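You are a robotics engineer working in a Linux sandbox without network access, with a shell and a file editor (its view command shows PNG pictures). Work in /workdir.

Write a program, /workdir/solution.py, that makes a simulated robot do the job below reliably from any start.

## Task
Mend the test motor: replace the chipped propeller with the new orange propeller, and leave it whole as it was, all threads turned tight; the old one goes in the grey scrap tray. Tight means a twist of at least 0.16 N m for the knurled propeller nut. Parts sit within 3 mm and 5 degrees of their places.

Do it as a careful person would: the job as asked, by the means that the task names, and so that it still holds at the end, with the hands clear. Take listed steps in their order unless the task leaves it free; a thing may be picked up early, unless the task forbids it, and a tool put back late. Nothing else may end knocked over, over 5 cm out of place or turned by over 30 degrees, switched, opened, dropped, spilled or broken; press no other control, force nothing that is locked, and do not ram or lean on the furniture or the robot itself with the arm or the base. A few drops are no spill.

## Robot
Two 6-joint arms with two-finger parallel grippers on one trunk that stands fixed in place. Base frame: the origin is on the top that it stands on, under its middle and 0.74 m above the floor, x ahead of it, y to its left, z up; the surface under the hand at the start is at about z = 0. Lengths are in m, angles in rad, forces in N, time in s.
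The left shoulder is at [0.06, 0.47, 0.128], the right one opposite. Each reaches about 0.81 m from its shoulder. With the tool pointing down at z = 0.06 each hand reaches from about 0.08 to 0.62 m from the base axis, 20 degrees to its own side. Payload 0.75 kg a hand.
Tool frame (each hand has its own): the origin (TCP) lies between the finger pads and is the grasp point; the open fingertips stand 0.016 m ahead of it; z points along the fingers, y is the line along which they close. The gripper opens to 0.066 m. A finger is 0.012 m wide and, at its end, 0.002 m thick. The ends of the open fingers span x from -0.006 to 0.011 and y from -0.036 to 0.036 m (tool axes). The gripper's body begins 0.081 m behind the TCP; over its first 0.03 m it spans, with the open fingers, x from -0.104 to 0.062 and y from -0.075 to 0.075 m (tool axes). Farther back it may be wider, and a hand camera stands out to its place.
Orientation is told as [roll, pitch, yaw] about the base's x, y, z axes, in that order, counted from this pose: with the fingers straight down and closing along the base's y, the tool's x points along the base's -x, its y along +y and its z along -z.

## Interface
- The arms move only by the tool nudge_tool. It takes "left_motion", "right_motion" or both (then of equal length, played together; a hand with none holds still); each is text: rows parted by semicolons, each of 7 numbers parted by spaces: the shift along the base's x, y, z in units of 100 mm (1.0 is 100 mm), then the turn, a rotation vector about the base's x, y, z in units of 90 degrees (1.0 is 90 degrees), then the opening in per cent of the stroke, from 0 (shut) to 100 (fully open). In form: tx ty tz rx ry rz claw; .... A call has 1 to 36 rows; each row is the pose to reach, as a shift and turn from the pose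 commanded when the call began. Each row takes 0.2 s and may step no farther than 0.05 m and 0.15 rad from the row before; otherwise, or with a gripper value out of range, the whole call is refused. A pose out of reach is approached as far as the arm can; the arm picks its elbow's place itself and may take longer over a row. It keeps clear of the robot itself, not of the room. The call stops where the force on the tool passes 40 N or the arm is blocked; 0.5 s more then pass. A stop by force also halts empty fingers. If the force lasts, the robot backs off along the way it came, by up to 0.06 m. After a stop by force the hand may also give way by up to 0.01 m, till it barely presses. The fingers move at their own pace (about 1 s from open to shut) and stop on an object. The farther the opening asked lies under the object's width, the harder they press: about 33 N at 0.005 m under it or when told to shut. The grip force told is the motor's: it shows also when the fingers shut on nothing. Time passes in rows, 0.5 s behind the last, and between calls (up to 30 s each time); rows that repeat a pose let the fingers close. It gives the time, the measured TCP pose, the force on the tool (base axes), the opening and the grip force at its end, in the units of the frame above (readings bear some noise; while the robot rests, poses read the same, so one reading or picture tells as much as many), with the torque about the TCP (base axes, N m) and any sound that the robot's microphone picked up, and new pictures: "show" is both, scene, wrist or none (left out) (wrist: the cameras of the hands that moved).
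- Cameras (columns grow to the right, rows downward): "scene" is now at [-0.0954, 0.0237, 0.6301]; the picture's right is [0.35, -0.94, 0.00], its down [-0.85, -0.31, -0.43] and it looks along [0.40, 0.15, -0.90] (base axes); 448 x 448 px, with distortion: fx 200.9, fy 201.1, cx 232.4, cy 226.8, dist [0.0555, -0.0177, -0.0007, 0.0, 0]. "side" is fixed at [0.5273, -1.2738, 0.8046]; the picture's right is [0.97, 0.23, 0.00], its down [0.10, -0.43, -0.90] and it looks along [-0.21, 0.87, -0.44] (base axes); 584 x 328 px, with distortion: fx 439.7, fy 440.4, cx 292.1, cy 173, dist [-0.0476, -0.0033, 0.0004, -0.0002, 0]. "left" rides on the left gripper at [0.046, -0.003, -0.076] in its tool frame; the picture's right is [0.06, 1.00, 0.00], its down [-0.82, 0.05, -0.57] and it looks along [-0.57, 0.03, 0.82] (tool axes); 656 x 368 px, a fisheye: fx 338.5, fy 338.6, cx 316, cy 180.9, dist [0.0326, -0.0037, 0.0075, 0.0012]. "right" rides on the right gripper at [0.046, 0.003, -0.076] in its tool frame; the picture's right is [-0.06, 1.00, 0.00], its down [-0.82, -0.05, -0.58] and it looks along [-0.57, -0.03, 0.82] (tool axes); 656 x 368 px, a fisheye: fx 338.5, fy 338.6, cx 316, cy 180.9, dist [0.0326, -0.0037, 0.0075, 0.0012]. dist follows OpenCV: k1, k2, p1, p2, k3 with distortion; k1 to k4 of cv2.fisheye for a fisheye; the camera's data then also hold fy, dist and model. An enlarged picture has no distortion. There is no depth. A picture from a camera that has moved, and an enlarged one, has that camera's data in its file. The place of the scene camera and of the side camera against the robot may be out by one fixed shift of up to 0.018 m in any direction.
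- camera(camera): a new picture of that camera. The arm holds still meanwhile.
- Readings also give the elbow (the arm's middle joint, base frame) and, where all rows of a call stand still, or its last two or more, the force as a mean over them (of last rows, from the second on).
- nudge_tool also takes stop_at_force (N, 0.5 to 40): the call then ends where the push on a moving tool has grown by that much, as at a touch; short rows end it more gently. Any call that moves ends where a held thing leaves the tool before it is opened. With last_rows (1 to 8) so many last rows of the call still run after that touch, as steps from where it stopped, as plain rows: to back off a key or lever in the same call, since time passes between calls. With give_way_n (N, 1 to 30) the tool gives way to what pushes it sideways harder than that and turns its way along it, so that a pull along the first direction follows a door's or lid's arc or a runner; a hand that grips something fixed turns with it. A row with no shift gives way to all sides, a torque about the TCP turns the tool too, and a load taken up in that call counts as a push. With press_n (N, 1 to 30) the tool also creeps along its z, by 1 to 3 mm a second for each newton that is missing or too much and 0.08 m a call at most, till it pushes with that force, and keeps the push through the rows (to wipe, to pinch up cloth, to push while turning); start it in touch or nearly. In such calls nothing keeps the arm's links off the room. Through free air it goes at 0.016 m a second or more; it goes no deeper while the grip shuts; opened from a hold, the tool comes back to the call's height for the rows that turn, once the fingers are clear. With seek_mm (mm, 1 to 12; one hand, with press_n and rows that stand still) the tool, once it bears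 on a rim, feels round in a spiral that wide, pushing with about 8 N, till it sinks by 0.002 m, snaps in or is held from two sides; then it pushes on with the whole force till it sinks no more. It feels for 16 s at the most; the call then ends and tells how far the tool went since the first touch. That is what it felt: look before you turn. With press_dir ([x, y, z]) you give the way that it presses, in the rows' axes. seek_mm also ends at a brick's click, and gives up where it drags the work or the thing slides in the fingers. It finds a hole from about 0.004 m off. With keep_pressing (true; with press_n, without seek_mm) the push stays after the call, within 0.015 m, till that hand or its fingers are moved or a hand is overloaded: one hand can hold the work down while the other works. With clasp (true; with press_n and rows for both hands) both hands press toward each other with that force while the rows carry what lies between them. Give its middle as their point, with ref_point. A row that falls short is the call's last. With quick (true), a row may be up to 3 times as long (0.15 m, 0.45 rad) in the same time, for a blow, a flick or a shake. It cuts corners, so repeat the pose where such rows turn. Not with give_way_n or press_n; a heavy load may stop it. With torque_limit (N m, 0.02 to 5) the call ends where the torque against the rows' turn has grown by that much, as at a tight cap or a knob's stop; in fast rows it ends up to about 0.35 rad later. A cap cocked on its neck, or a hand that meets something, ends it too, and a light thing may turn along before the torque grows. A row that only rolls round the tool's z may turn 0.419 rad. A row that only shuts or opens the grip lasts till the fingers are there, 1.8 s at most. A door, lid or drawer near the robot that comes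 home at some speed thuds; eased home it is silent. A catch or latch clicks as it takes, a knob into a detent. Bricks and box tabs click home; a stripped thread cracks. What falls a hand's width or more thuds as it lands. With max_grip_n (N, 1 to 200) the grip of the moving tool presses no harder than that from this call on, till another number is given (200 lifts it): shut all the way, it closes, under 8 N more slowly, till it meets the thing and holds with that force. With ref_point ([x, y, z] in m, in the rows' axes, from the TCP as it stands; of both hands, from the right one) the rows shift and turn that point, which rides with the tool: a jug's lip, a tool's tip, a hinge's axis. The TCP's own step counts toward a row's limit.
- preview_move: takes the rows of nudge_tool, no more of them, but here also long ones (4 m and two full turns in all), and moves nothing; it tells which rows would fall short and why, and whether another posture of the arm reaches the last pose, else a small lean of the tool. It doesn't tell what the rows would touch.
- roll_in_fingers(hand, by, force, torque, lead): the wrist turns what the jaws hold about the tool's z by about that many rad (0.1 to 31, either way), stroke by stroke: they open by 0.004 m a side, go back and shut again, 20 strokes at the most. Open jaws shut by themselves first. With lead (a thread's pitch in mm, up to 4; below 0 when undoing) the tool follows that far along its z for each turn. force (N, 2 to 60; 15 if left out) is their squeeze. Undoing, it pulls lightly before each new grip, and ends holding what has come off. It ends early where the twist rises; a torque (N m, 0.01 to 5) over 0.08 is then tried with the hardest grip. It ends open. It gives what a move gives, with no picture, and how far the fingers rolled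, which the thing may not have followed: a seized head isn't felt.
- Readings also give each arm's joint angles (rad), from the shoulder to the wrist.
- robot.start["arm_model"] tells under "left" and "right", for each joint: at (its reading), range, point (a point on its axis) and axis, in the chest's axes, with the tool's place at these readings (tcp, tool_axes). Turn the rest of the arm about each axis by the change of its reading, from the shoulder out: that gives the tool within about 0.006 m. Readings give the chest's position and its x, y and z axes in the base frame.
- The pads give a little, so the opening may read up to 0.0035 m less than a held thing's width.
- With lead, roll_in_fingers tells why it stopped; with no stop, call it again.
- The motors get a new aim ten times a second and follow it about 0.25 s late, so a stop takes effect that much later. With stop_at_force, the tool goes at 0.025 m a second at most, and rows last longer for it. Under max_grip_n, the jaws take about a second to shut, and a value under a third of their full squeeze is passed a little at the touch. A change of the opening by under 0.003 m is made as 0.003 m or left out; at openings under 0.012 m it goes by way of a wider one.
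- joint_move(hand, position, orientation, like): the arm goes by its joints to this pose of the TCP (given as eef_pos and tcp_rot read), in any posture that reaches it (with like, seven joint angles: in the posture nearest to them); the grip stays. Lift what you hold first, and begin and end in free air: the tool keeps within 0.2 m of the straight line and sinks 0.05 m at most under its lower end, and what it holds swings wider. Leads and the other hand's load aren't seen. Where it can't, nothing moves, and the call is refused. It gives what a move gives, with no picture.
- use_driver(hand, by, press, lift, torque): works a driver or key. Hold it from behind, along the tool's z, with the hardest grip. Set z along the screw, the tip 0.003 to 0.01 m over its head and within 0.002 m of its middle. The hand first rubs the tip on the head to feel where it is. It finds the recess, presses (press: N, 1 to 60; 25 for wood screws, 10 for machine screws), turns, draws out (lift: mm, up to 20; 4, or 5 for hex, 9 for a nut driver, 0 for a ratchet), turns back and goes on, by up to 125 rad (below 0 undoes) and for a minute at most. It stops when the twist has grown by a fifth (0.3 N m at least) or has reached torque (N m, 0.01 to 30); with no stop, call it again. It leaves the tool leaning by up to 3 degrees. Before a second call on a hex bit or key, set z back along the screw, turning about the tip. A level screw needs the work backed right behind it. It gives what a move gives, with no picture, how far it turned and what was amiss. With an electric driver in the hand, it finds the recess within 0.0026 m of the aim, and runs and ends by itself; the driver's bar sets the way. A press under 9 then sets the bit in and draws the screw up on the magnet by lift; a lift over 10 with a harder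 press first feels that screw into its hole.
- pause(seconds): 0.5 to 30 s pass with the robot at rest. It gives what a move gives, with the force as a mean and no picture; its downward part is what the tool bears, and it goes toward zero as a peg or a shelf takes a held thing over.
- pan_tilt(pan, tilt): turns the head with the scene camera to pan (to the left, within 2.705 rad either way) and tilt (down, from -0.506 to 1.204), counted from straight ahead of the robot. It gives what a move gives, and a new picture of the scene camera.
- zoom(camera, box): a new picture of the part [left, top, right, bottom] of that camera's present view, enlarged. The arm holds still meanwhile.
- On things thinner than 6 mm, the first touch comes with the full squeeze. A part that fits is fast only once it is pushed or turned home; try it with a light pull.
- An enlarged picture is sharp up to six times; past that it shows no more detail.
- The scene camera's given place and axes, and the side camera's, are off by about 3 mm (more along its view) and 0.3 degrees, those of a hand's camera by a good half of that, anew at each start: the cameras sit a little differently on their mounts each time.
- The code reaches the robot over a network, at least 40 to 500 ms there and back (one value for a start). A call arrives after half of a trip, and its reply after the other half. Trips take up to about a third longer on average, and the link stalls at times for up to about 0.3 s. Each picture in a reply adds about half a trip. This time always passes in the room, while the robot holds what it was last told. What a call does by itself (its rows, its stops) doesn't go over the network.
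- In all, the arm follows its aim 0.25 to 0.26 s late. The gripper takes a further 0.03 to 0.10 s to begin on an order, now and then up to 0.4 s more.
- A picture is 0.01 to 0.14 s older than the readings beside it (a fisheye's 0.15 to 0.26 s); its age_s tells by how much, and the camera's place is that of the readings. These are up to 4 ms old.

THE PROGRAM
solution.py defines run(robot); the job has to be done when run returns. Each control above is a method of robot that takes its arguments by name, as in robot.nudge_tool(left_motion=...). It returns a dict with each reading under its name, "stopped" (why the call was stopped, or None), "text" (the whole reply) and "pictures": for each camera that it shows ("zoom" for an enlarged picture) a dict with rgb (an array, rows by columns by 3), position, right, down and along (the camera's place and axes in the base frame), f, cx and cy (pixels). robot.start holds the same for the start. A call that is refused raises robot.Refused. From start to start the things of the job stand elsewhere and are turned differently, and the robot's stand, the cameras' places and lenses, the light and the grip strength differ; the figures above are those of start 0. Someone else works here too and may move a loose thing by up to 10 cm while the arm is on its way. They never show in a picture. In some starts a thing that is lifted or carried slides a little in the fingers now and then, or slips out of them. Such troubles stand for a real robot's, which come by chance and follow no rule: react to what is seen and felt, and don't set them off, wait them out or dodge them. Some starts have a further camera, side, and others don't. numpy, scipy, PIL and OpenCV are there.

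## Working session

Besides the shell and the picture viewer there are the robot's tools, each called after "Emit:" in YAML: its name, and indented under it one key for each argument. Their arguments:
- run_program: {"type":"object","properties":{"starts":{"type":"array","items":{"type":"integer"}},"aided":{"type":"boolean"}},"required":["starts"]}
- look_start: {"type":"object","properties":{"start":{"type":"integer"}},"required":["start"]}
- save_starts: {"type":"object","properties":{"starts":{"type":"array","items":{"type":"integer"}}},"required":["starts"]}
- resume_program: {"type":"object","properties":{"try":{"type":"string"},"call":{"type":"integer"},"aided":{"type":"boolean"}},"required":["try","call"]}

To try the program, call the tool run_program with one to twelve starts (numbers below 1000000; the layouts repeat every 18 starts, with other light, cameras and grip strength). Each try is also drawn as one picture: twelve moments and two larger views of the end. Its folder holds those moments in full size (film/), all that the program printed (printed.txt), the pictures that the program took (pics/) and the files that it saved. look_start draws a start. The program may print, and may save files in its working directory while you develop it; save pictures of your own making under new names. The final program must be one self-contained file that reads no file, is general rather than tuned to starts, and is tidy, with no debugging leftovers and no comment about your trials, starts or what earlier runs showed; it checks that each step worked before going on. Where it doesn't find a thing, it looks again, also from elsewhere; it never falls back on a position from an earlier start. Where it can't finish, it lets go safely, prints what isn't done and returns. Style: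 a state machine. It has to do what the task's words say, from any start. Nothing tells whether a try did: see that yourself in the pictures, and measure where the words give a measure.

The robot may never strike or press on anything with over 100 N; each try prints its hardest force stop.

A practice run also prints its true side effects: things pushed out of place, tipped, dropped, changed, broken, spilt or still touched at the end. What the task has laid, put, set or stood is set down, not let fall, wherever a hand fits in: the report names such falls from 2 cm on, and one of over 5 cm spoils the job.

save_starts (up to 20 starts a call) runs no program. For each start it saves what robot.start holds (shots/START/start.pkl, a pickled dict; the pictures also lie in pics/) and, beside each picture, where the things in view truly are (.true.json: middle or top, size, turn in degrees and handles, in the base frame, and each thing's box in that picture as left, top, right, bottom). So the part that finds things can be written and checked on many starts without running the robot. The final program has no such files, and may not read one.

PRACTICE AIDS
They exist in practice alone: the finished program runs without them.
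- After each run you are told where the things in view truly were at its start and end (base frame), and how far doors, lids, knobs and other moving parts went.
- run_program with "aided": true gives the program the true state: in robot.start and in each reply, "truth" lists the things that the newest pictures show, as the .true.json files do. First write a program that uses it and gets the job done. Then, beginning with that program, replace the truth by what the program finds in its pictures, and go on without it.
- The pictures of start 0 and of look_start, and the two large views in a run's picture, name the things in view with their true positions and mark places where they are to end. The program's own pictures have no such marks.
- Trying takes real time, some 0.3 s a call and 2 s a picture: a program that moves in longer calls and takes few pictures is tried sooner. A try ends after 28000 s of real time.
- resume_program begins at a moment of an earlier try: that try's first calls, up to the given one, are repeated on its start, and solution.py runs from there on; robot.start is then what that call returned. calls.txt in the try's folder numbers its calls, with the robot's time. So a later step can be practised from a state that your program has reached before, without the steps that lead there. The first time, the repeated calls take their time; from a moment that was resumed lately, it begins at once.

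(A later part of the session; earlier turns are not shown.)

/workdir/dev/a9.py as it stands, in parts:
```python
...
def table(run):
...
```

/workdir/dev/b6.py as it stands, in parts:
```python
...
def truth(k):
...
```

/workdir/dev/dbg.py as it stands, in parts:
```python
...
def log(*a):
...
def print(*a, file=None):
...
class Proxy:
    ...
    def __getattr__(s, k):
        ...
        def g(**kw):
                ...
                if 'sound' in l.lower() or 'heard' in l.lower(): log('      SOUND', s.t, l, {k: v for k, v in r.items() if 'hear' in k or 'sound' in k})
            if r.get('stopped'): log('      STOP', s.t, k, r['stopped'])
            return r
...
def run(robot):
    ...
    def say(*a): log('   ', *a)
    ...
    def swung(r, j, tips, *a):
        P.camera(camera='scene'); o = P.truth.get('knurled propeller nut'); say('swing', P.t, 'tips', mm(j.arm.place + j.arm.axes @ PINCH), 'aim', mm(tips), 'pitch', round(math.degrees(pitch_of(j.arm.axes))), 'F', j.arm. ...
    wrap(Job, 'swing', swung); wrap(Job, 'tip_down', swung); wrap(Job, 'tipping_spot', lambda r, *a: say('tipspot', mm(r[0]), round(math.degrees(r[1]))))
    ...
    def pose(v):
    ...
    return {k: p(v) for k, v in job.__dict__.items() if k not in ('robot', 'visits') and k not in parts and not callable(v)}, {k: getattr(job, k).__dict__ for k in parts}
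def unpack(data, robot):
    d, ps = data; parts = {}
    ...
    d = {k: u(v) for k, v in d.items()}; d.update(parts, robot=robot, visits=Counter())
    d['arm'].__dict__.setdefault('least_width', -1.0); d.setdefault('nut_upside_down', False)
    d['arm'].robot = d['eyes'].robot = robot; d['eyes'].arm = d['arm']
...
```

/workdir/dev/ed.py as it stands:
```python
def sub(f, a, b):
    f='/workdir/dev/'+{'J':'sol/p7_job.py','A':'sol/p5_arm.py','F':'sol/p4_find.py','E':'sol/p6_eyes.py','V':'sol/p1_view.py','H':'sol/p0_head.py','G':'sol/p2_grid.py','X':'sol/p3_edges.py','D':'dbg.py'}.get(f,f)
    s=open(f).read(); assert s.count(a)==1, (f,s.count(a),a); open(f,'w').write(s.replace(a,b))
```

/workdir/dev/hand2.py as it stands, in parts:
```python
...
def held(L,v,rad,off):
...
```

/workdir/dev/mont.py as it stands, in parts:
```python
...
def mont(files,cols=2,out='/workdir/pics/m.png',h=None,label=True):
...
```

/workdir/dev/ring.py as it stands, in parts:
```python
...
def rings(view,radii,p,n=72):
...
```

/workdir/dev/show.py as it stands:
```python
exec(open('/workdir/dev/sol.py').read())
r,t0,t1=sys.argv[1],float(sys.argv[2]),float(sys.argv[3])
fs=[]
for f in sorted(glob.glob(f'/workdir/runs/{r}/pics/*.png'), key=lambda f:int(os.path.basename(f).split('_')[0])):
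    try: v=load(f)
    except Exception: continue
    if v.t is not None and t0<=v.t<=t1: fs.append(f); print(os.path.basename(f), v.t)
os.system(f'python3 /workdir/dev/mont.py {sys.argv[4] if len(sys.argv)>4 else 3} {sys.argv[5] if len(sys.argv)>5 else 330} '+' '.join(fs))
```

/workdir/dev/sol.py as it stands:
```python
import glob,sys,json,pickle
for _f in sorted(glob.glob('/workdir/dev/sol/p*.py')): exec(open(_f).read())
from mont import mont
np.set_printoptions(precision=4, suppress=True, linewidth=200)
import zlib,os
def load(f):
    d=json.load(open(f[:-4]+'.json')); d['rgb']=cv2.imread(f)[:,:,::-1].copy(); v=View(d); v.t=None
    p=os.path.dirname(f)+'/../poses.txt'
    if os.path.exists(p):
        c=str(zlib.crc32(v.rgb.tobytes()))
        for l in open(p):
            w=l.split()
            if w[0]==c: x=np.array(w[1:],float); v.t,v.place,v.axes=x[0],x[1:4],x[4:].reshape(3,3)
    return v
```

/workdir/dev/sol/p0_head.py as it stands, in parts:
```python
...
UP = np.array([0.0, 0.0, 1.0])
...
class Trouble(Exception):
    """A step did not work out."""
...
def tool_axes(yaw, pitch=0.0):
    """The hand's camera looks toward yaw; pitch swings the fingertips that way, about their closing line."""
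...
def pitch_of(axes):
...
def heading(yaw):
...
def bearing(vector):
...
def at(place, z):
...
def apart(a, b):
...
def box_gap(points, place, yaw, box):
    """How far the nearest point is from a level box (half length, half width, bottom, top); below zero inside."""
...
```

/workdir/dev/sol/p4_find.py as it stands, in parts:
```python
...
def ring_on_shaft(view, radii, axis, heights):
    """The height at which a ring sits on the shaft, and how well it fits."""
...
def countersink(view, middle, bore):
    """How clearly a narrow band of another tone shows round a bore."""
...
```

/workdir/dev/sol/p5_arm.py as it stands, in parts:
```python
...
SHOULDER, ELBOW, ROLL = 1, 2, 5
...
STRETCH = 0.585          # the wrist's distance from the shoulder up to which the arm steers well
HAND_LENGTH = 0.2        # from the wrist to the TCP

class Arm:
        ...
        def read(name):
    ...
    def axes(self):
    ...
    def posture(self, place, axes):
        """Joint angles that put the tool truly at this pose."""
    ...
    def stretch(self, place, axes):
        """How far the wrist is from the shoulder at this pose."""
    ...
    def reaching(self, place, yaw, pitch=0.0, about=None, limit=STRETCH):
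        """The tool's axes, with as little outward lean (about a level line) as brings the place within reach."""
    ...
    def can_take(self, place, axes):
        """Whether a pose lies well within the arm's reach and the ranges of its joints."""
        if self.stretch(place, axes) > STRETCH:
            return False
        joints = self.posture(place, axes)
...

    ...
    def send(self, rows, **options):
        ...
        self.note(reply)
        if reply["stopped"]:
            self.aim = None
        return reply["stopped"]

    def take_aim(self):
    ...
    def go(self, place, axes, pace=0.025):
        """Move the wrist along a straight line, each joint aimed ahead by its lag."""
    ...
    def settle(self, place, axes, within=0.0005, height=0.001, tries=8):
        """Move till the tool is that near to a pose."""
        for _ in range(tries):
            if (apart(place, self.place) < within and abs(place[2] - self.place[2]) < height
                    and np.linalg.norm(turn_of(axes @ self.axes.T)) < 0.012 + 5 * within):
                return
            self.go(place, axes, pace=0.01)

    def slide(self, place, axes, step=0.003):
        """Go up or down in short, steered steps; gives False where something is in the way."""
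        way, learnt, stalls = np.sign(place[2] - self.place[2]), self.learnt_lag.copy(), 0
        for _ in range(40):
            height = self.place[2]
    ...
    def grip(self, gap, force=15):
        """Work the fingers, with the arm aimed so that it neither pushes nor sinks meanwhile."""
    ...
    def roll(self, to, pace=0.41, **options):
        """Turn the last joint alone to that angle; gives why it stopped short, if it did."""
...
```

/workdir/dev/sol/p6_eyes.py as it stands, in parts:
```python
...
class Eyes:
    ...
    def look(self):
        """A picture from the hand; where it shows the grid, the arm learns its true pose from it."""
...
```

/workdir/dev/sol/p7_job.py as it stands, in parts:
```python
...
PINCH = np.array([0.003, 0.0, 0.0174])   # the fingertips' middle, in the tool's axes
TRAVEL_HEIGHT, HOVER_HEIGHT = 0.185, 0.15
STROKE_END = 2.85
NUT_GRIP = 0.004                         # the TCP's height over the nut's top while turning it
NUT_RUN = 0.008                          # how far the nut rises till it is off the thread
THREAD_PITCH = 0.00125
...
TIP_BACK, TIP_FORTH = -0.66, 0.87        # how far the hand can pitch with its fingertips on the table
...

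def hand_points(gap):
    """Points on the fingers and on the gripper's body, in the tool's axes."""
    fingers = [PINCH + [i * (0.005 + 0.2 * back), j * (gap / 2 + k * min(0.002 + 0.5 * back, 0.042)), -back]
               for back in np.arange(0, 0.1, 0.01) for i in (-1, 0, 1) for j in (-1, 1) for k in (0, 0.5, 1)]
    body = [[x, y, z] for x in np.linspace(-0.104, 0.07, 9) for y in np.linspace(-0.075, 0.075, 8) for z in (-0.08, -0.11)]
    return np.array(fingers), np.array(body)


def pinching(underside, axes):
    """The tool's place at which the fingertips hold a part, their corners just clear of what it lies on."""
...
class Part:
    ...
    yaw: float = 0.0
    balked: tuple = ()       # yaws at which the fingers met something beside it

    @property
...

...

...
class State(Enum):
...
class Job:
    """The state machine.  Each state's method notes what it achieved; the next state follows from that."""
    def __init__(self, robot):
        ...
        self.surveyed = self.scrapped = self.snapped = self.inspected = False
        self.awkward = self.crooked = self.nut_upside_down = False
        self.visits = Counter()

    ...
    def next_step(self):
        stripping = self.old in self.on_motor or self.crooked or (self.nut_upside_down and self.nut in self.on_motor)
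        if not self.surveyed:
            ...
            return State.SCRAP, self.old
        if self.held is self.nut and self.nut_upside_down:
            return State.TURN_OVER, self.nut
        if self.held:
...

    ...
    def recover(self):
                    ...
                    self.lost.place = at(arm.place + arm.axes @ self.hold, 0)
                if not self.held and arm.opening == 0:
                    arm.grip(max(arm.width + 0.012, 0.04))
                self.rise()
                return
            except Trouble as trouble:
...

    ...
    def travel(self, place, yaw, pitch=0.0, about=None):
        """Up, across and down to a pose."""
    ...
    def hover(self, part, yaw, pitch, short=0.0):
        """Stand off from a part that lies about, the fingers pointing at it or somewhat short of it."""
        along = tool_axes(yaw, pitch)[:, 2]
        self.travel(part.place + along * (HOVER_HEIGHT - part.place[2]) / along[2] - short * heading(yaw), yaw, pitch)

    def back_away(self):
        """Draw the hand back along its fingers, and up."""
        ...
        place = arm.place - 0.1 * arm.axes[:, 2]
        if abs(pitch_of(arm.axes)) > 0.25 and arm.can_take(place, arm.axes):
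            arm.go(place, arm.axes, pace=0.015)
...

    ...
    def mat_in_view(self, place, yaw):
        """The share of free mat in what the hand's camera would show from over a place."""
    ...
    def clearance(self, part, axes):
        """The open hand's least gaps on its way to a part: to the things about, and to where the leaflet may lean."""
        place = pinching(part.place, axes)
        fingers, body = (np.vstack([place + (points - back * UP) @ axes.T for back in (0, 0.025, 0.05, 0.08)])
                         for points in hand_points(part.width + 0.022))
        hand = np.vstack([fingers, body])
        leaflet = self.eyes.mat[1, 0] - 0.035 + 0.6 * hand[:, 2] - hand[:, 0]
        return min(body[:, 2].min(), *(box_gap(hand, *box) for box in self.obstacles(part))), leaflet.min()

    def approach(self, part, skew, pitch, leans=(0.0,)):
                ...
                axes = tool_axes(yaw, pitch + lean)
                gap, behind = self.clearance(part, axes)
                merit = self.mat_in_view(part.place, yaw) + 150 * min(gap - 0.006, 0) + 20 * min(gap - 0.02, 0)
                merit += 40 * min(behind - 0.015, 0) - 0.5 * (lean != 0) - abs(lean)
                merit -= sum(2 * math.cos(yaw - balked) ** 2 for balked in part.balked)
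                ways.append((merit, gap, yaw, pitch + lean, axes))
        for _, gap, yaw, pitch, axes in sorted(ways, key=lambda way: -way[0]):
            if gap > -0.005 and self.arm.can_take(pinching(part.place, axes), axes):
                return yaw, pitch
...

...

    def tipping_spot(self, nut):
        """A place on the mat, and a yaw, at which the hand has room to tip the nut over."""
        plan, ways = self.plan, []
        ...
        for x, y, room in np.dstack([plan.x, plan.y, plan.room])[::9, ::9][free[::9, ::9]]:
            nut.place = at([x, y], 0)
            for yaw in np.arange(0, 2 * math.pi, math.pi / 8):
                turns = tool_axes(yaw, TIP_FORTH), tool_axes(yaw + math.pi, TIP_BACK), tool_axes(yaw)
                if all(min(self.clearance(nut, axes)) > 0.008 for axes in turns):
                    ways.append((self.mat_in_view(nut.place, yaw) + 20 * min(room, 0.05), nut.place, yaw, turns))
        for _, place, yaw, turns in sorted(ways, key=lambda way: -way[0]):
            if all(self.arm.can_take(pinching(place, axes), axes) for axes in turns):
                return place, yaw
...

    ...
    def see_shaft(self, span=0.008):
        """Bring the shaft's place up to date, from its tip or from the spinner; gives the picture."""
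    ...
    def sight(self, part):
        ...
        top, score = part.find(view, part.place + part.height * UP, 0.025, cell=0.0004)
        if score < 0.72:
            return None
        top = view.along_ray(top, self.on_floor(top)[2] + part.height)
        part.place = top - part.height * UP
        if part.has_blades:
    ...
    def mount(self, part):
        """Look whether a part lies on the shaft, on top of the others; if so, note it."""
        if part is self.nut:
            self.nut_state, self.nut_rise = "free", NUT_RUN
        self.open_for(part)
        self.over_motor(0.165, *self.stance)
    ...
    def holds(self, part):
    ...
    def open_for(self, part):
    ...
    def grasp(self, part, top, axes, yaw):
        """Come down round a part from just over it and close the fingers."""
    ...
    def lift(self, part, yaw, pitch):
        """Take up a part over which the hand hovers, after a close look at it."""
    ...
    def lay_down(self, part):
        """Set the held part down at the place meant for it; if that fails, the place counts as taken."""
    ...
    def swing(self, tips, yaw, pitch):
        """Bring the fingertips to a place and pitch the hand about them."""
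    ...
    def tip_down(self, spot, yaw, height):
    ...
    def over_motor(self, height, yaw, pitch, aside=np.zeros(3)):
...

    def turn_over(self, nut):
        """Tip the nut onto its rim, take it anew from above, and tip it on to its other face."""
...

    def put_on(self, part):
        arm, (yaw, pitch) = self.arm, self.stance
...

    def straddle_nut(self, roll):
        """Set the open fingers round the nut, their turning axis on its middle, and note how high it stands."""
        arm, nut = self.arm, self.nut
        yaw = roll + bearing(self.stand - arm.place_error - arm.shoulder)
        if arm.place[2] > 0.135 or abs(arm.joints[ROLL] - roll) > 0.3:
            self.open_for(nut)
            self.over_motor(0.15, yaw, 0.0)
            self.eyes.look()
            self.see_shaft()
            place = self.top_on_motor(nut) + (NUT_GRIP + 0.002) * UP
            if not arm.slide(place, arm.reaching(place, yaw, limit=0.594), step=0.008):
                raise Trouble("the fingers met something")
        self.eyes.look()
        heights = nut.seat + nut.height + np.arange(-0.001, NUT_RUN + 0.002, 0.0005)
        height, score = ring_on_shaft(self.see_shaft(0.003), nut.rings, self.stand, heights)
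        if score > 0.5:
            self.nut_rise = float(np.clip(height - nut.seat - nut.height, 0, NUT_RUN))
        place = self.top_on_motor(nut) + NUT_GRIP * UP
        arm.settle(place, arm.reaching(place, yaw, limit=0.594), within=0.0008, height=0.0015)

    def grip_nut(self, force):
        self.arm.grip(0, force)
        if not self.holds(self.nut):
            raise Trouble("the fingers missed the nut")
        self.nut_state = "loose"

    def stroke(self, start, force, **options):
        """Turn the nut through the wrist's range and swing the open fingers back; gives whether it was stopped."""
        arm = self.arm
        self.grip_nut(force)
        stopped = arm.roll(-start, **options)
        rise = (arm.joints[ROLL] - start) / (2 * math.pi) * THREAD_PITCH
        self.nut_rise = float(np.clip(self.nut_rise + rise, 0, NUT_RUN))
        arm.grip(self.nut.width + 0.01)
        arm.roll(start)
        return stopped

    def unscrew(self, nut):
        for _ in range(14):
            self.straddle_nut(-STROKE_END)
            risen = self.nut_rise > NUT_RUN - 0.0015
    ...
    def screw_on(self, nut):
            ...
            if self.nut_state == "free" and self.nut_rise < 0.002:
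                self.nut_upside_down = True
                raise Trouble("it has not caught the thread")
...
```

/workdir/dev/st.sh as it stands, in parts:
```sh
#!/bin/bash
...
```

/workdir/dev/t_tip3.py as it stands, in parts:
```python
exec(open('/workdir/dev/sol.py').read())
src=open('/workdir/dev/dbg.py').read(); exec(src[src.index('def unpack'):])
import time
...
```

View /workdir/pics/m.png

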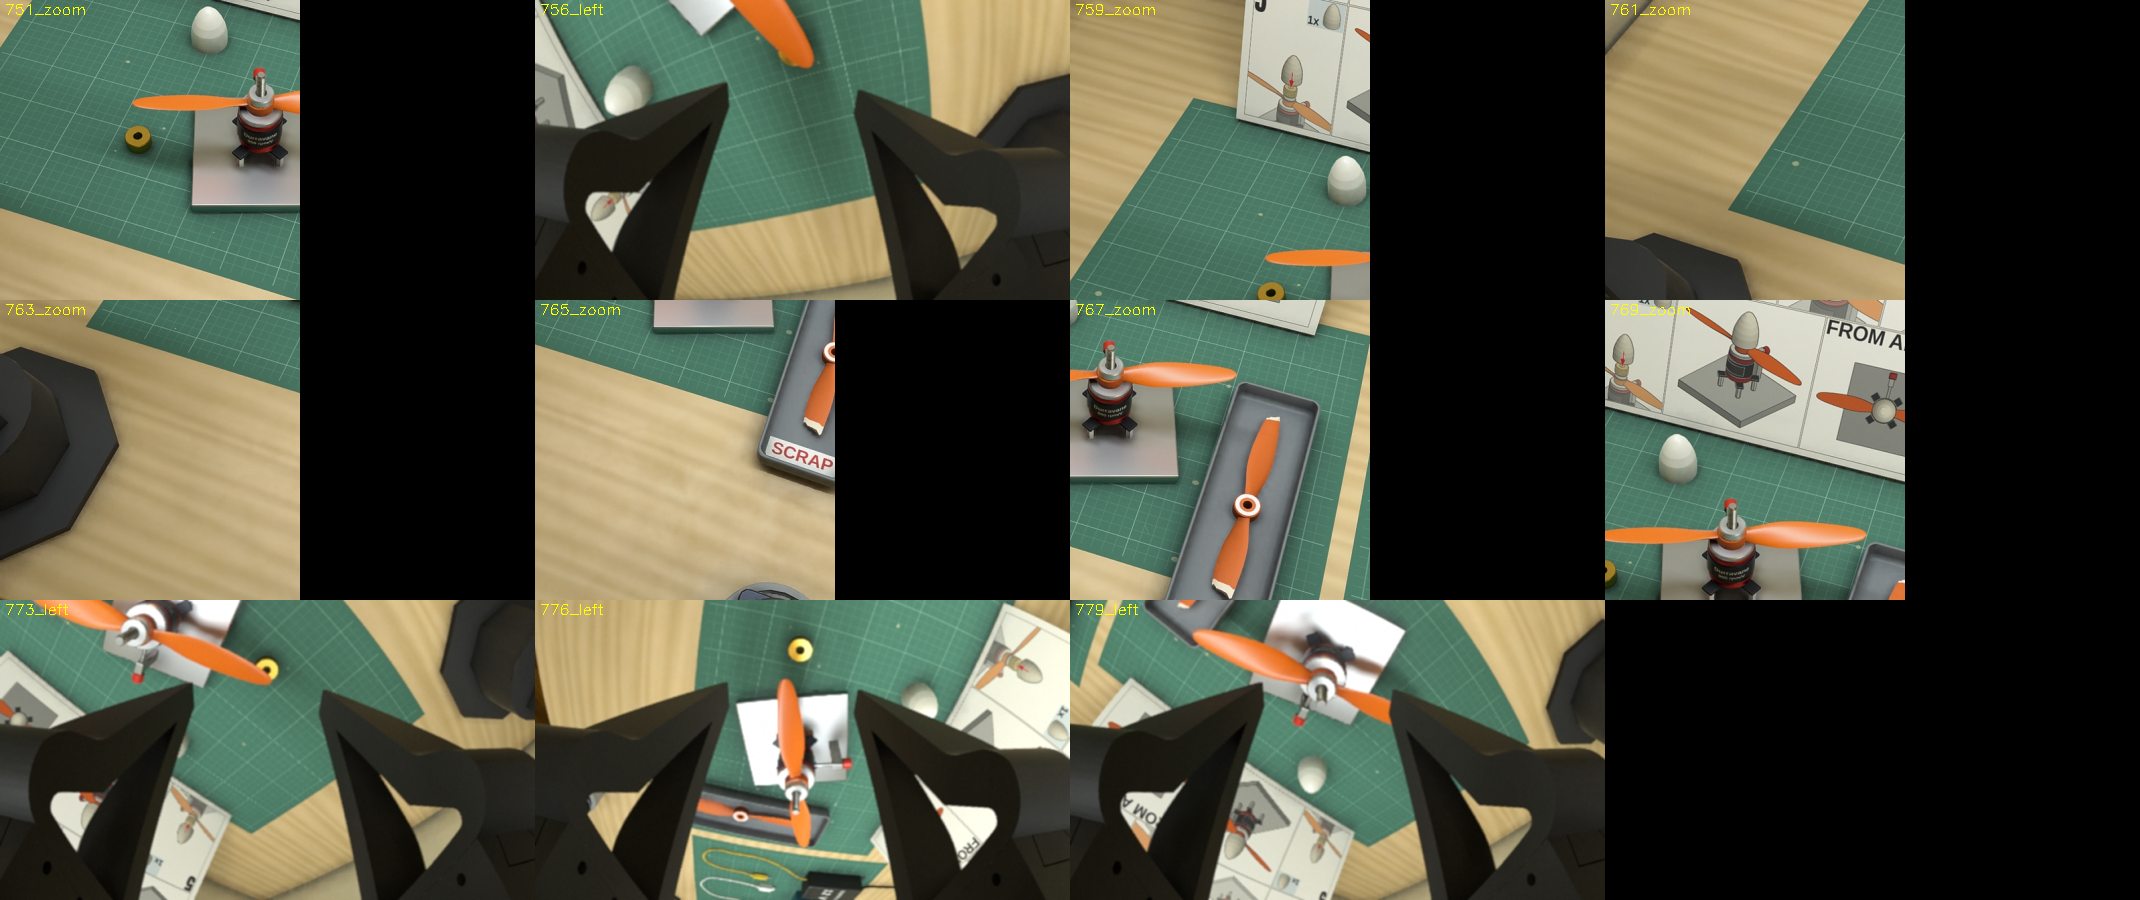

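View /workdir/runs/051_start137/pics/756_left.png

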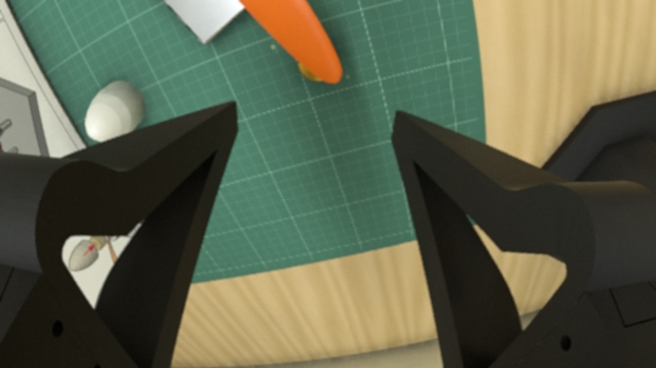

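```bash
cd /workdir/dev; grep -n -A16 'def countersink' sol/p*.py; cat > t_wa.py <<'E'
exec(open('/workdir/dev/sol.py').read())
import re
out=[]
for d in sorted(glob.glob('/workdir/runs/05[01]_start*')+glob.glob('/workdir/runs/04[3-8]_start*')):
    if not os.path.exists(d+'/log.txt') or not os.path.exists(d+'/poses.txt'): continue
    L=open(d+'/log.txt').read().split('\n'); on=False; t=None
    idx=None
    for i,l in enumerate(L):
        if l.startswith('== '):
            on=' PICK_UP washer' in l; m=re.search(r'thickwas \[[^]]*\] (\S+) (\S+)\]',l); tilt=m and m.group(2)
        if on and l.strip().startswith('look'): t=float(l.split()[1])
        if on and l.strip().startswith('find washer') and i+1<len(L) and 'settle' in L[i+1]:
            top=np.array(re.search(r'\[([^]]*)\]',l).group(1).split(),float)/1000
            if idx is None:
                idx=[(float(x.split()[1]),int(x.split()[0])) for x in open(d+'/calls.txt') if x.rstrip().endswith('zoom')]
            n=[k for tt,k in idx if 0<=tt-t<1.5]
            if not n: continue
            fs=glob.glob(f'{d}/pics/{n[0]:03d}_zoom.png')
            if not fs: continue
            v=load(fs[0])
            if v.t is None: continue
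            out.append((d[14:],tilt,round(countersink(v,top,0.0043),1),fs[0]))
for o in out:
    if o[1]!='0' or o[2]>2: print(o)
print(len(out), sorted(o[2] for o in out if o[1]=='0')[-5:])
fl=[o[3] for o in out if o[1]!='0']+[o[3] for o in out if o[1]=='0'][-3:]
os.system('python3 mont.py 3 330 '+' '.join(fl))
E
python3 t_wa.py
cat > t_h.py <<'E'
exec(open('/workdir/dev/sol.py').read())
src=open('/workdir/dev/dbg.py').read(); exec(src[src.index('def unpack'):])
j=Job.__new__(Job); j.__dict__=unpack(pickle.load(open('/workdir/runs/051_start133/state6.pkl','rb')),None)
a=j.arm; print(a.ranges)
yaw=math.radians(315)+math.pi; axes=tool_axes(yaw,TIP_BACK); along=axes[:,2]; p=np.array([.325,.368,0])
for h in (0.02,0.1,0.15,0.185):
    q=p+along*(min(h,0.15))/along[2]; q[2]=h
    print(h,q,a.posture(q,axes),a.stretch(q,axes),a.can_take(q,axes))
E
python3 t_h.py
```

```text
sol/p4_find.py:157:def countersink(view, middle, bore):
sol/p4_find.py-158-    """How clearly a narrow band of another tone shows round a bore."""
sol/p4_find.py-159-    step = 0.00005
sol/p4_find.py-160-    spokes = circles(np.zeros(3), [1.0])[0][:, None] * (bore + step * np.arange(-12, 44))[:, None]
sol/p4_find.py-161-    tones = sample(cv2.GaussianBlur(view.tone, (0, 0), 0.8), view.project(middle + spokes))
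sol/p4_find.py-162-    edge = np.abs((tones[:, 4:24] - tones[:, :20]).mean(2)).argmax(1) + 2
sol/p4_find.py-163-    band, face, farther = (tones[np.arange(len(edge)), edge + k] for k in (6, 17, 28))
sol/p4_find.py-164-    return float(np.median(np.linalg.norm(band - face, axis=1) - np.linalg.norm(face - farther, axis=1)))
sol/p4_find.py-165-
sol/p4_find.py-166-
sol/p4_find.py-167-def spinner_outline(view, top):
sol/p4_find.py-168-    """Pixels and outward normals of the outline of a spinner with its point at top."""
sol/p4_find.py-169-    depth = SPINNER_SHAPE[-1, 0]
sol/p4_find.py-170-    surface = np.vstack([circles(UP * (z - depth), [r], 90)[0] for z, r in SPINNER_SHAPE])
sol/p4_find.py-171-    pixels = view.project(top + surface)
sol/p4_find.py-172-    normals = circles(np.zeros(3), [1.0], 90)[0][:, :2]
sol/p4_find.py-173-    return pixels[(pixels @ normals.T).argmax(0)], normals
6 [0.0, -0.0, 0.0, 0.0, 0.1]
[[-3.0543 -1.8151  0.0349 -3.0543 -1.8326 -3.0543]
 [ 3.0543  1.2217  3.1067  3.0543  2.1991  3.0543]]
0.02 [0.314 0.379 0.02 ] [-0.0329 -0.2178  2.8063  1.4043  0.5159  1.1252] 0.15908578284009606 True
0.1 [0.2701 0.4229 0.1   ] [-0.429  -0.7075  2.7494  0.7669  1.0394  1.6046] 0.1758206775740646 True
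0.15 [0.2427 0.4503 0.15  ] [-0.7654 -0.8361  2.6245  0.6767  1.4377  1.5286] 0.21173333067891498 True
0.185 [0.2427 0.4503 0.185 ] [-0.7654 -0.8609  2.5156  0.6699  1.5423  1.6122] 0.24230226568537633 True
```

```bash
cd /workdir/dev; ./st.sh 051_start137 20 21 150 | cut -c1-150; python3 show.py 051_start137 600 645 4 330; cat > ../solution.py <<'E'
import numpy as np
def run(robot):
    p = np.array(robot.start['left_eef_pos'])
    for tgt in ([.26,.47,.02],[.24,.47,.02],[.22,.47,.02],[.2,.47,.02],[.18,.47,.02],[.16,.47,.02],[.22,.47,.15],[.2,.47,.15],[.17,.47,.15],[.14,.47,.15]):
        d = (np.array(tgt) - p) * 10
        r = robot.preview_move(left_motion=f'{d[0]} {d[1]} {d[2]} 0 0 0 100')
        print(tgt, r['text'][:230])
    d = (np.array([.12,.47,.12]) - p) * 10
    r = robot.nudge_tool(left_motion=';'.join(f'{d[0]*k/12} {d[1]*k/12} {d[2]*k/12} 0 0 0 100' for k in range(1,13)))
    print({k: v for k, v in r.items() if not k.startswith('right') and k != 'text'}); print(r['text'][:600])
E
```

```text
== 20 t=597.4 PICK_UP washer [ST [344. 160. 61.] -71 0] [NEW [345. 161. 83.] 109 0] [SP [470. 259. 24.] -88 0] [OLD [302. 10. 10.] 179 0] [NU [388. 40
 grip 598.4 45.0 44.8 tcp [474.2 392.3 186.4] F [ 2. -0.1 -1. ]
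 approach [483.8 401.1 0. ] [206.3 0. ]
 look 603.0 True [15.8 -5.6 1.7] [1.1 1. 0.5] tcp [494.9 406.5 147.6]
 find washer [484.4 401.5 8. ] d [0.6 0.5 0. ] 0.97
 approach [484.4 401.5 0. ] [206.3 0. ]
 look 607.3 True [15.5 -5.4 1.5] [1. 0.9 0.2] tcp [480.5 401.1 37. ]
 find washer [484.4 401.5 8. ] d [-0. -0. -0.] 0.94
 settle 609.3 [-0.8 0.4 0.2]
 slide 610.8 True [1.1 0.4 0.6] z 21.5 F [ 2.2 -1.4 4.5]
 settle 613.1 [0.7 0.3 0.5]
 grip 614.9 0.0 21.7 tcp [480.5 399.3 20.4] F [-7.6 0.7 -0.1]
== 21 t=617.7 PUT_ON washer [ST [344. 160. 61.] -71 0] [NEW [345. 161. 83.] 109 0] [SP [470. 259. 24.] -88 0] [OLD [302. 10. 10.] 179 0] [NU [388. 407
 settle 627.4 [ 1.4 -0.4 0.5]
 look 628.4 True [18.3 -1.8 0.2] [ 1.9 -0.1 0.5] tcp [313.2 162.8 183.3]
 find washer [315.6 160.1 171.5] d [0.7 1.3 0.7] 0.73
 tilt [-0. 0.1 -0.1] 0.4
 hold True [ 3.5 -1.1 11.8] 25.9
 tip [361. 155.6] d [0.2 0.1] 0.95
 settle 631.5 [ 0.2 -0.1 1.1]
 look 632.5 True [17.4 -2.2 0.1] [ 1.9 -0. 0.4] tcp [357.7 158.4 150.1]
 find washer [361.1 152.9 142.9] d [ 1.4 -2.6 4.7] 0.78
 tilt [ 0.1 -0.3 0.6] -0.9
 hold True [ 6.4 -1.5 7.1] 25.9
 settle 639.2 [-0.6 -0.4 -0.3]
 slide 645.5 False [-0.5 2.3 -3.5] z 135.7 F [ 12.1 -17.5 12.9]
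 slide 647.1 True [1.1 1.3 0.3] z 144.9 F [ 1.8 -1.9 -2.9]
 settle 647.1 [1.1 1.3 2.3]
 look 648.1 True [17.5 -2. -0.2] [1.9 0. 0.4] tcp [356.9 159.5 145.1]
 find washer [359.2 158.9 133.6] d [-1.3 4.9 -4.3] 0.43
 hold False [ 6.4 -1.5 7.1] 25.9
 settle 648.1 [0.5 1.6 2. ]
 look 648.1 True [17.5 -2.1 -0.2] [1.9 0. 0.4] tcp [356.9 159.4 145.1]
 find washer [359.2 159.1 133.4] d [-1.2 5.1 -4.5] 0.43
 hold False [ 6.4 -1.5 7.1] 25.9
!! PUT_ON (washer): it does not go onto the shaft
517_left.png 603.0
521_left.png 607.3
522_zoom.png 607.3
535_left.png 628.4
536_zoom.png 628.4
537_zoom.png 628.4
541_left.png 632.5
542_zoom.png 632.5
```

Emit:
run_program:
  starts: [133]

```text
start 133: the program ran to its end; ended at 4 s after 11 calls; force stops 0; side effects: none; picture: runs/053_start133/film.png
truly, at the start (base frame, m): motor test stand middle [0.315, 0.147, 0.061], turned -25.0 degrees; orange propeller middle [0.296, 0.281, 0.006], turned -5.0 degrees; white spinner cone middle [0.315, 0.147, 0.115], turned -25.0 degrees; chipped propeller middle [0.306, 0.151, 0.083], turned -25.0 degrees; scrap top [0.202, -0.063, 0.004], turned -83.0 degrees; grey scrap tray middle [0.202, -0.063, 0.011], turned -83.0 degrees; yellow supply lead middle [0.266, -0.2, 0.003]; leaflet middle [0.561, 0.041, 0.133], turned -88.0 degrees; yellow plug middle [0.305, -0.24, 0.006], turned -90.0 degrees; white plug middle [0.325, -0.293, 0.006], turned -90.0 degrees; white lead middle [0.229, -0.345, 0.002]
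truly, at the end (base frame, m): motor test stand middle [0.315, 0.147, 0.061], turned -25.0 degrees; orange propeller middle [0.296, 0.281, 0.006], turned -5.0 degrees; white spinner cone middle [0.315, 0.147, 0.115], turned -25.0 degrees; chipped propeller middle [0.306, 0.151, 0.083], turned -25.0 degrees; scrap top [0.202, -0.063, 0.004], turned -83.0 degrees; grey scrap tray middle [0.202, -0.063, 0.011], turned -83.0 degrees; yellow supply lead middle [0.266, -0.2, 0.003]; leaflet middle [0.561, 0.041, 0.133], turned -88.0 degrees; yellow plug middle [0.305, -0.24, 0.006], turned -90.0 degrees; white plug middle [0.325, -0.293, 0.006], turned -90.0 degrees; white lead middle [0.229, -0.345, 0.002]
[0.26, 0.47, 0.02] every row is in reach
[0.24, 0.47, 0.02] every row is in reach
[0.22, 0.47, 0.02] every row is in reach
[0.2, 0.47, 0.02] every row is in reach
[0.18, 0.47, 0.02] left hand would fall short: row 1 (row 1: the arm would meet the robot's body; short by 0.033 m and 0.0 rad; no clear posture reaches the last pose from here; it does with the tool turned by [0.0, 0.524, 0.0] rad about the base ax
[0.16, 0.47, 0.02] left hand would fall short: row 1 (row 1: the arm would meet the robot's body; short by 0.066 m and 0.0 rad; no clear posture reaches the last pose from here)
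[0.22, 0.47, 0.15] every row is in reach
[0.2, 0.47, 0.15] every row is in reach
[0.17, 0.47, 0.15] every row is in reach
[0.14, 0.47, 0.15] every row is in reach
{'stopped': None, 'time_s': 3.8, 'left_eef_pos': [0.1243, 0.4681, 0.1289], 'left_tcp_rot': [0.0, 0.005, -0.002], 'left_force': [4.6, -1.1, 4.2], 'left_wrist_torque': [0.09, 0.18, 0.03], 'left_gripper_width': 0.066, 'left_grip_force': 0.0, 'left_joint angles': [0.026, -1.07, 0.0, 2.627, 0.0, 1.592, 0.024], 'left_elbow': [-0.175, 0.476, 0.3239], 'left hand out of reach, approached as far as the arm can': "row 12 (row 12: the arm would meet the robot's body; short by 0.007 m and 0.0 rad)", "left joints allow a turn about the tool's z of": [0.0, 0.0], 'chest position': [-0.0001, -0.0001, 0.128], 'chest axes': [[1.0, 0.0, 0.0], [0.0, 1.0, 0.0], [0.0, 0.0, 1.0]], 'head pan, tilt': [0.169, 1.196], 'pictures': {}}
time_s: 3.8
left_eef_pos: [0.1243, 0.4681, 0.1289]
left_tcp_rot: [0.0, 0.005, -0.002]
left_force: [4.6, -1.1, 4.2]
left_wrist_torque: [0.09, 0.18, 0.03]
left_gripper_width: 0.066
left_grip_force: 0.0
left_joint angles: [0.026, -1.07, 0.0, 2.627, 0.0, 1.592, 0.024]
left_elbow: [-0.175, 0.476, 0.3239]
left hand out of reach, approached as far as the arm can: row 12 (row 12: the arm would meet the robot's body; short by 0.007 m and 0.0 rad)
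right_eef_pos: [0.2902, -0.0156, 0.2505]
right_tcp_rot: [-0.005, 0.0, 0.002]
right_force: [-1.8, -3.4, -1.4]
right_wrist_torque: [0.11, 0.02, 0.04]
right_grip
```

View /workdir/pics/m.png

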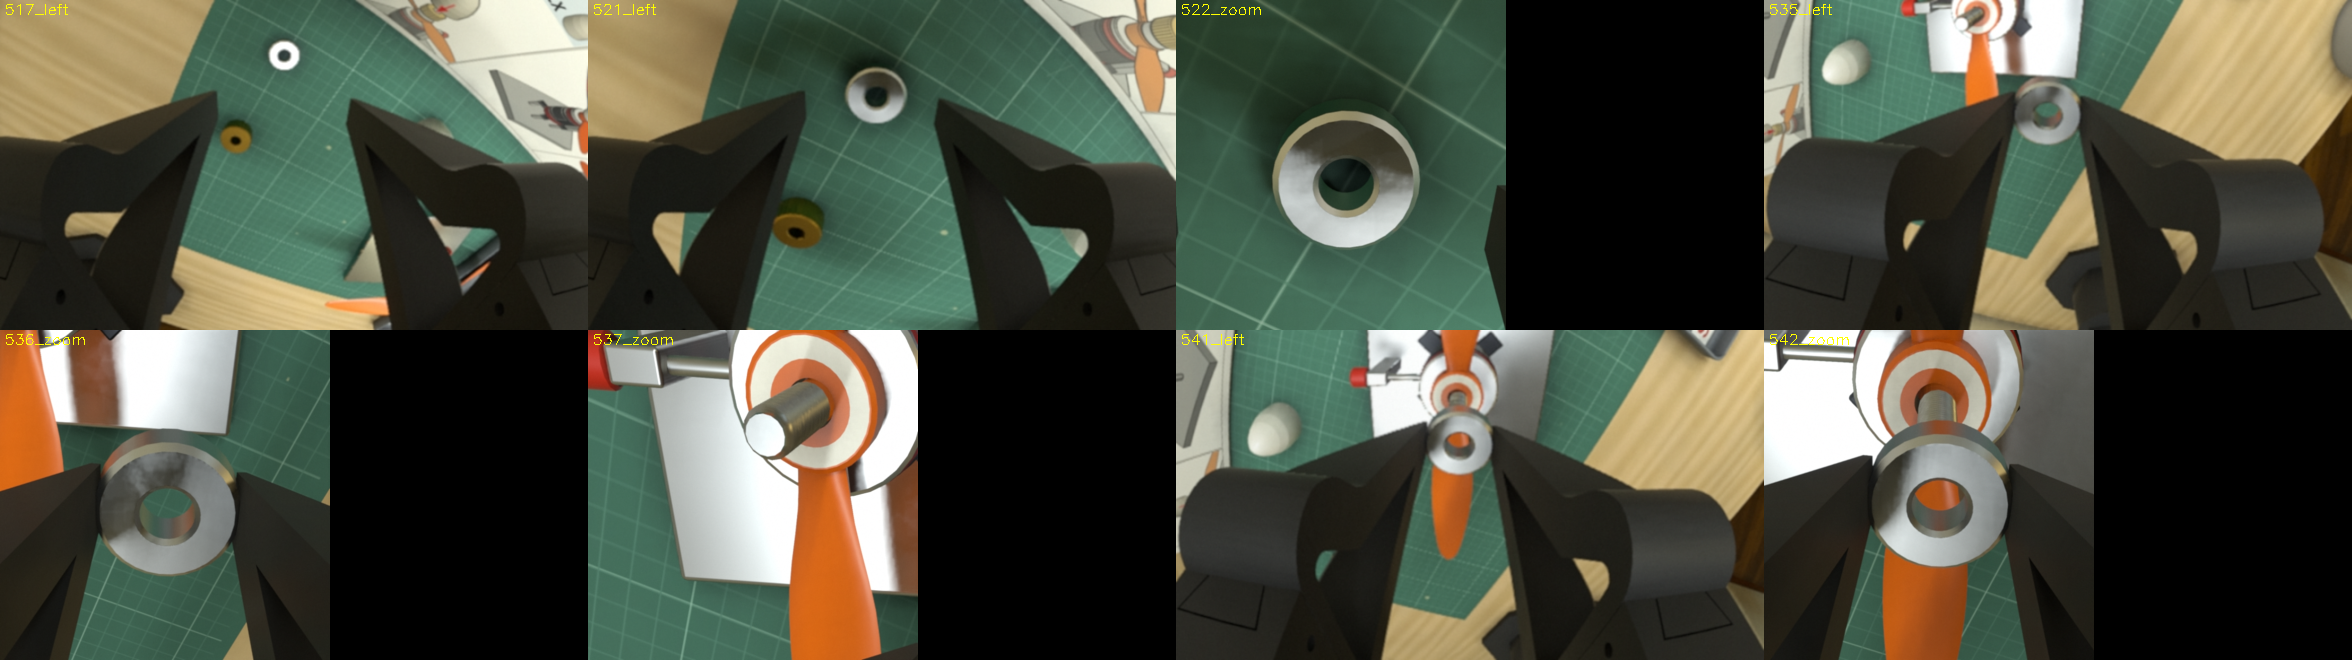

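```bash
cd /workdir/dev; cp -r sol sol_bak3; cat > e1.py <<'E'
from ed import sub
sub('A', "HAND_LENGTH = 0.2 ", "FOLDED = 0.22            # nearer than this, the hand may meet the arm's own base\nHAND_LENGTH = 0.2 ")
sub('A', "        if self.stretch(place, axes) > STRETCH:\n            return False", "        if not FOLDED < self.stretch(place, axes) < STRETCH:\n            return False")
sub('A', '''        if reply["stopped"]:
            self.aim = None
        return reply["stopped"]
''', '''        stopped = reply["stopped"] or next((key for key in reply if "out of reach" in key), None)
        if stopped:
            self.aim = None
        return stopped
''')
sub('A', '''        """Move till the tool is that near to a pose."""
        for _ in range(tries):
''', '''        """Move till the tool is that near to a pose, or bears on something."""
        learnt = self.learnt_lag.copy()
        for _ in range(tries):
''')
sub('A', '''            self.go(place, axes, pace=0.01)

''', '''            self.go(place, axes, pace=0.01)
            if self.force[2] > 18:
                self.learnt_lag = learnt
                return

''')
sub('J', "NUT_GRIP = 0.004                         # the TCP's height over the nut's top while turning it", "TURNING_HEIGHT = 0.115                   # of the TCP while it turns the nut, the fingertips clear of the blades")
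sub('J', '''def hand_points(gap):
    """Points on the fingers and on the gripper's body, in the tool's axes."""
    fingers = [PINCH + [i * (0.005 + 0.2 * back), j * (gap / 2 + k * min(0.002 + 0.5 * back, 0.042)), -back]
               for back in np.arange(0, 0.1, 0.01) for i in (-1, 0, 1) for j in (-1, 1) for k in (0, 0.5, 1)]
    body = [[x, y, z] for x in np.linspace(-0.104, 0.07, 9) for y in np.linspace(-0.075, 0.075, 8) for z in (-0.08, -0.11)]
    return np.array(fingers), np.array(body)
''', '''def hand_points(width):
    """Points on the fingers, open for a part that wide, on its way out, and on the gripper's body; in tool axes."""
    backs, sides = np.arange(0, 0.1, 0.01), (-1, 0, 1)
    fingers = [[i * (0.005 + 0.2 * back), j * (width / 2 + 0.011 + k * min(0.002 + 0.5 * back, 0.042)), -back]
               for back in backs for i in sides for j in (-1, 1) for k in (0, 0.5, 1)]
    way_out = [[i * width / 2, 0, -back] for back in backs[4:] for i in sides]
    body = [[x, y, z] for x in np.linspace(-0.104, 0.07, 9) for y in np.linspace(-0.075, 0.075, 8)
            for z in (-0.08, -0.11)]
    return PINCH + np.array(fingers + way_out), np.array(body)


def standing_off(place, axes):
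    """The tool's place from which its fingers point at a place on the table."""
    return place + axes[:, 2] * (HOVER_HEIGHT - place[2]) / axes[2, 2]
''')
sub('J', "    balked: tuple = ()       # yaws at which the fingers met something beside it\n", "    balked: tuple = ()       # yaws from which it could not be seen or reached\n    upside_down: bool = False\n")
sub('J', "self.awkward = self.crooked = self.nut_upside_down = False", "self.awkward = self.crooked = False")
sub('J', "(self.nut_upside_down and self.nut in self.on_motor)", "any(part.upside_down for part in self.on_motor)")
sub('J', '''        if self.held is self.nut and self.nut_upside_down:
            return State.TURN_OVER, self.nut''', '''        if self.held and self.held.upside_down:
            return State.TURN_OVER, self.held''')
sub('J', '''                if not self.held and arm.opening == 0:
                    arm.grip(''', '''                if not self.held and arm.opening == 0:
                    if arm.width < 0.003:
                        self.rise()
                    arm.grip(''')
sub('J', '''        along = tool_axes(yaw, pitch)[:, 2]
        self.travel(part.place + along * (HOVER_HEIGHT - part.place[2]) / along[2] - short * heading(yaw), yaw, pitch)
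''', '''        self.travel(standing_off(part.place, tool_axes(yaw, pitch)) - short * heading(yaw), yaw, pitch)
''')
sub('J', "if abs(pitch_of(arm.axes)) > 0.25 and arm.can_take(place, arm.axes):", "if arm.can_take(place, arm.axes):")
sub('J', '''        """The open hand's least gaps on its way to a part: to the things about, and to where the leaflet may lean."""
        place = pinching(part.place, axes)
        fingers, body = (np.vstack([place + (points - back * UP) @ axes.T for back in (0, 0.025, 0.05, 0.08)])
                         for points in hand_points(part.width + 0.022))
        hand = np.vstack([fingers, body])
        leaflet = self.eyes.mat[1, 0] - 0.035 + 0.6 * hand[:, 2] - hand[:, 0]
        return min(body[:, 2].min(), *(box_gap(hand, *box) for box in self.obstacles(part))), leaflet.min()
''', '''        """Least gaps on the way to a part: the open hand's, its camera's sight's, and to where the leaflet may lean."""
        place, obstacles = pinching(part.place, axes), self.obstacles(part)
        fingers, body = (np.vstack([place + (points - back * UP) @ axes.T for back in (0, 0.025, 0.05, 0.08)])
                         for points in hand_points(part.width))
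        hand = np.vstack([fingers, body])
        sight = np.linspace(part.place, standing_off(part.place, axes) + axes @ self.eyes.mount, 25)[4:14]
        return (min(body[:, 2].min(), *(box_gap(hand, *box) for box in obstacles)),
                min(box_gap(sight, *box) for box in obstacles),
                np.min(self.eyes.mat[1, 0] - 0.035 + 0.6 * hand[:, 2] - hand[:, 0]))

    def reaches(self, place, axes):
        """Whether the hand can stand off from a place on the table, and go down to it, with these axes."""
        arm = self.arm
        return arm.can_take(pinching(place, axes), axes) and arm.stretch(standing_off(place, axes), axes) > FOLDED
''')
sub('J', '''                gap, behind = self.clearance(part, axes)
''', '''                gap, sight, behind = self.clearance(part, axes)
''')
sub('J', '''                merit += 40 * min(behind - 0.015, 0) - 0.5 * (lean != 0) - abs(lean)
''', '''                merit += 60 * min(sight - 0.012, 0) + 40 * min(behind - 0.015, 0) - 0.5 * (lean != 0) - abs(lean)
''')
sub('J', "if gap > -0.005 and self.arm.can_take(pinching(part.place, axes), axes):", "if gap > -0.005 and self.reaches(part.place, axes):")
sub('J', '''    def tipping_spot(self, nut):
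        """A place on the mat, and a yaw, at which the hand has room to tip the nut over."""''', '''    def tipping_spot(self, part):
        """A place on the mat, and a yaw, at which the hand has room to tip a part over."""''')
sub('J', "            nut.place = at([x, y], 0)", "            part.place = at([x, y], 0)")
sub('J', '''                if all(min(self.clearance(nut, axes)) > 0.008 for axes in turns):
                    ways.append((self.mat_in_view(nut.place, yaw) + 20 * min(room, 0.05), nut.place, yaw, turns))''',
'''                if all(min(self.clearance(part, axes)) > 0.008 for axes in turns):
                    ways.append((self.mat_in_view(part.place, yaw) + 20 * min(room, 0.05), part.place, yaw, turns))''')
sub('J', "if all(self.arm.can_take(pinching(place, axes), axes) for axes in turns):", "if all(self.reaches(place, axes) for axes in turns):")
sub('J', '''        if score < 0.72:
            return None
''', '''        if score < 0.72:
            part.balked += (yaw,) * (self.lost is part)
            return None
''')
sub('J', '''        if part is self.nut:
            self.nut_upside_down = countersink(close, top, part.rings[0]) > 6
''', '''        if part in (self.nut, self.washer) and self.visits[State.TURN_OVER, part] < 4:
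            part.upside_down = countersink(close, top, part.rings[0]) > 6
''')
s=open('sol/p7_job.py').read()
a=s.index('    def turn_over(self, nut):'); b=s.index('    def put_on(')
s=s[:a]+'''    def turn_over(self, part):
        """Tip a ring onto its rim, take it anew from above, and tip it on to its other face."""
        spot, yaw = self.tipping_spot(part)
        part.place, radius = spot, part.width / 2
        self.lay_down(part)
        self.hover(part, yaw + math.pi, TIP_BACK)
        self.eyes.look()
        self.lift(part, yaw + math.pi, TIP_BACK)
        self.travel(at(spot, 0.06), yaw, TIP_FORTH)
        self.tip_down(spot, yaw, radius)
        part.place = spot
        self.swing(at(spot, radius + 0.004), yaw, 0.0)
        self.eyes.look()
        self.grasp(part, at(spot, radius - 0.007 + part.height), tool_axes(yaw), yaw)
        self.tip_down(spot, yaw, radius)
        part.place, part.upside_down = spot, False
        self.back_away()

'''+s[b:]
a=s.index('    def straddle_nut('); b=s.index('    def unscrew(')
s=s[:a]+'''    def straddle_nut(self, roll):
        """Set the open fingers round the nut, their turning axis on its middle, and note how high it stands."""
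        arm, nut = self.arm, self.nut
        yaw = roll + bearing(self.stand - arm.place_error - arm.shoulder)
        if arm.place[2] > 0.135 or abs(arm.joints[ROLL] - roll) > 0.3:
            self.open_for(nut)
            self.over_motor(0.15, yaw, 0.0)
            self.eyes.look()
            self.see_shaft()
            place = at(self.stand, TURNING_HEIGHT + 0.002)
            if not arm.slide(place, arm.reaching(place, yaw, limit=TURNING_STRETCH), step=0.008):
                raise Trouble("the fingers met something")
        self.eyes.look()
        heights = nut.seat + nut.height + np.arange(-0.001, NUT_RUN + 0.002, 0.0005)
        height, score = ring_on_shaft(self.see_shaft(0.003), nut.rings, self.stand, heights)
        if score > 0.5:
            self.nut_rise = float(np.clip(height - nut.seat - nut.height, 0, NUT_RUN))
        place = at(self.stand, TURNING_HEIGHT)
        arm.settle(place, arm.reaching(place, yaw, limit=TURNING_STRETCH), within=0.0008, height=0.0015, tries=14)

    def grip_nut(self, force):
        self.arm.grip(0, force)
        if not self.holds(self.nut) or apart(self.arm.place, self.stand) > 0.003:
            raise Trouble("the fingers missed the nut")
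        self.nut_state = "loose"

    def let_go_of_nut(self):
        if not self.holds(self.nut):
            raise Trouble("the fingers have slipped off the nut")
        self.arm.grip(self.nut.width + 0.01)

    def stroke(self, start, force, **options):
        """Turn the nut through the wrist's range and swing the open fingers back; gives whether it was stopped."""
        arm = self.arm
        self.grip_nut(force)
        stopped = arm.roll(-start, **options)
        rise = (arm.joints[ROLL] - start) / (2 * math.pi) * THREAD_PITCH
        self.nut_rise = float(np.clip(self.nut_rise + rise, 0, NUT_RUN))
        self.let_go_of_nut()
        arm.roll(start)
        return stopped

'''+s[b:]
open('sol/p7_job.py','w').write(s)
sub('J', "                self.nut_upside_down = True", "                nut.upside_down = True")
sub('J', "        arm.grip(self.nut.width + 0.01)\n        return np.mean", "        self.let_go_of_nut()\n        return np.mean")
sub('J', "NUT_RUN = 0.008  ", "TURNING_STRETCH = 0.594                  # a longer reach for it, so that the hand leans less\nNUT_RUN = 0.008  ")
sub('D', "d.setdefault('nut_upside_down', False)", "d.pop('nut_upside_down', False)")
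sub('D', "            if r.get('stopped'): log", "            if any('out of reach' in x for x in r): log('      SHORT', s.t, k, [v for x, v in r.items() if 'out of reach' in x])\n            if r.get('stopped'): log")
sub('D', "o = P.truth.get('knurled propeller nut'); say('swing'", "o = P.truth.get('thick washer' if j.washer.upside_down else 'knurled propeller nut'); say('swing'")
E
python3 e1.py; grep -n 'nut_upside_down\|NUT_GRIP' sol/*; cat > f_flip.py <<'E'
import random
rnd = random.Random(int(abs(P.start['left_eef_pos'][0]) * 1e6))
which = job.washer if rnd.random() < 0.7 else job.nut
say('WHICH', which.name)
_to = job.take_off
done = []
def take_off(part):
    _to(part)
    if part is which and not done:
        done.append(1); which.upside_down = True
job.take_off = take_off
E
FAULT=f_flip.py ./build.sh dev
```

```text
(no output)
```

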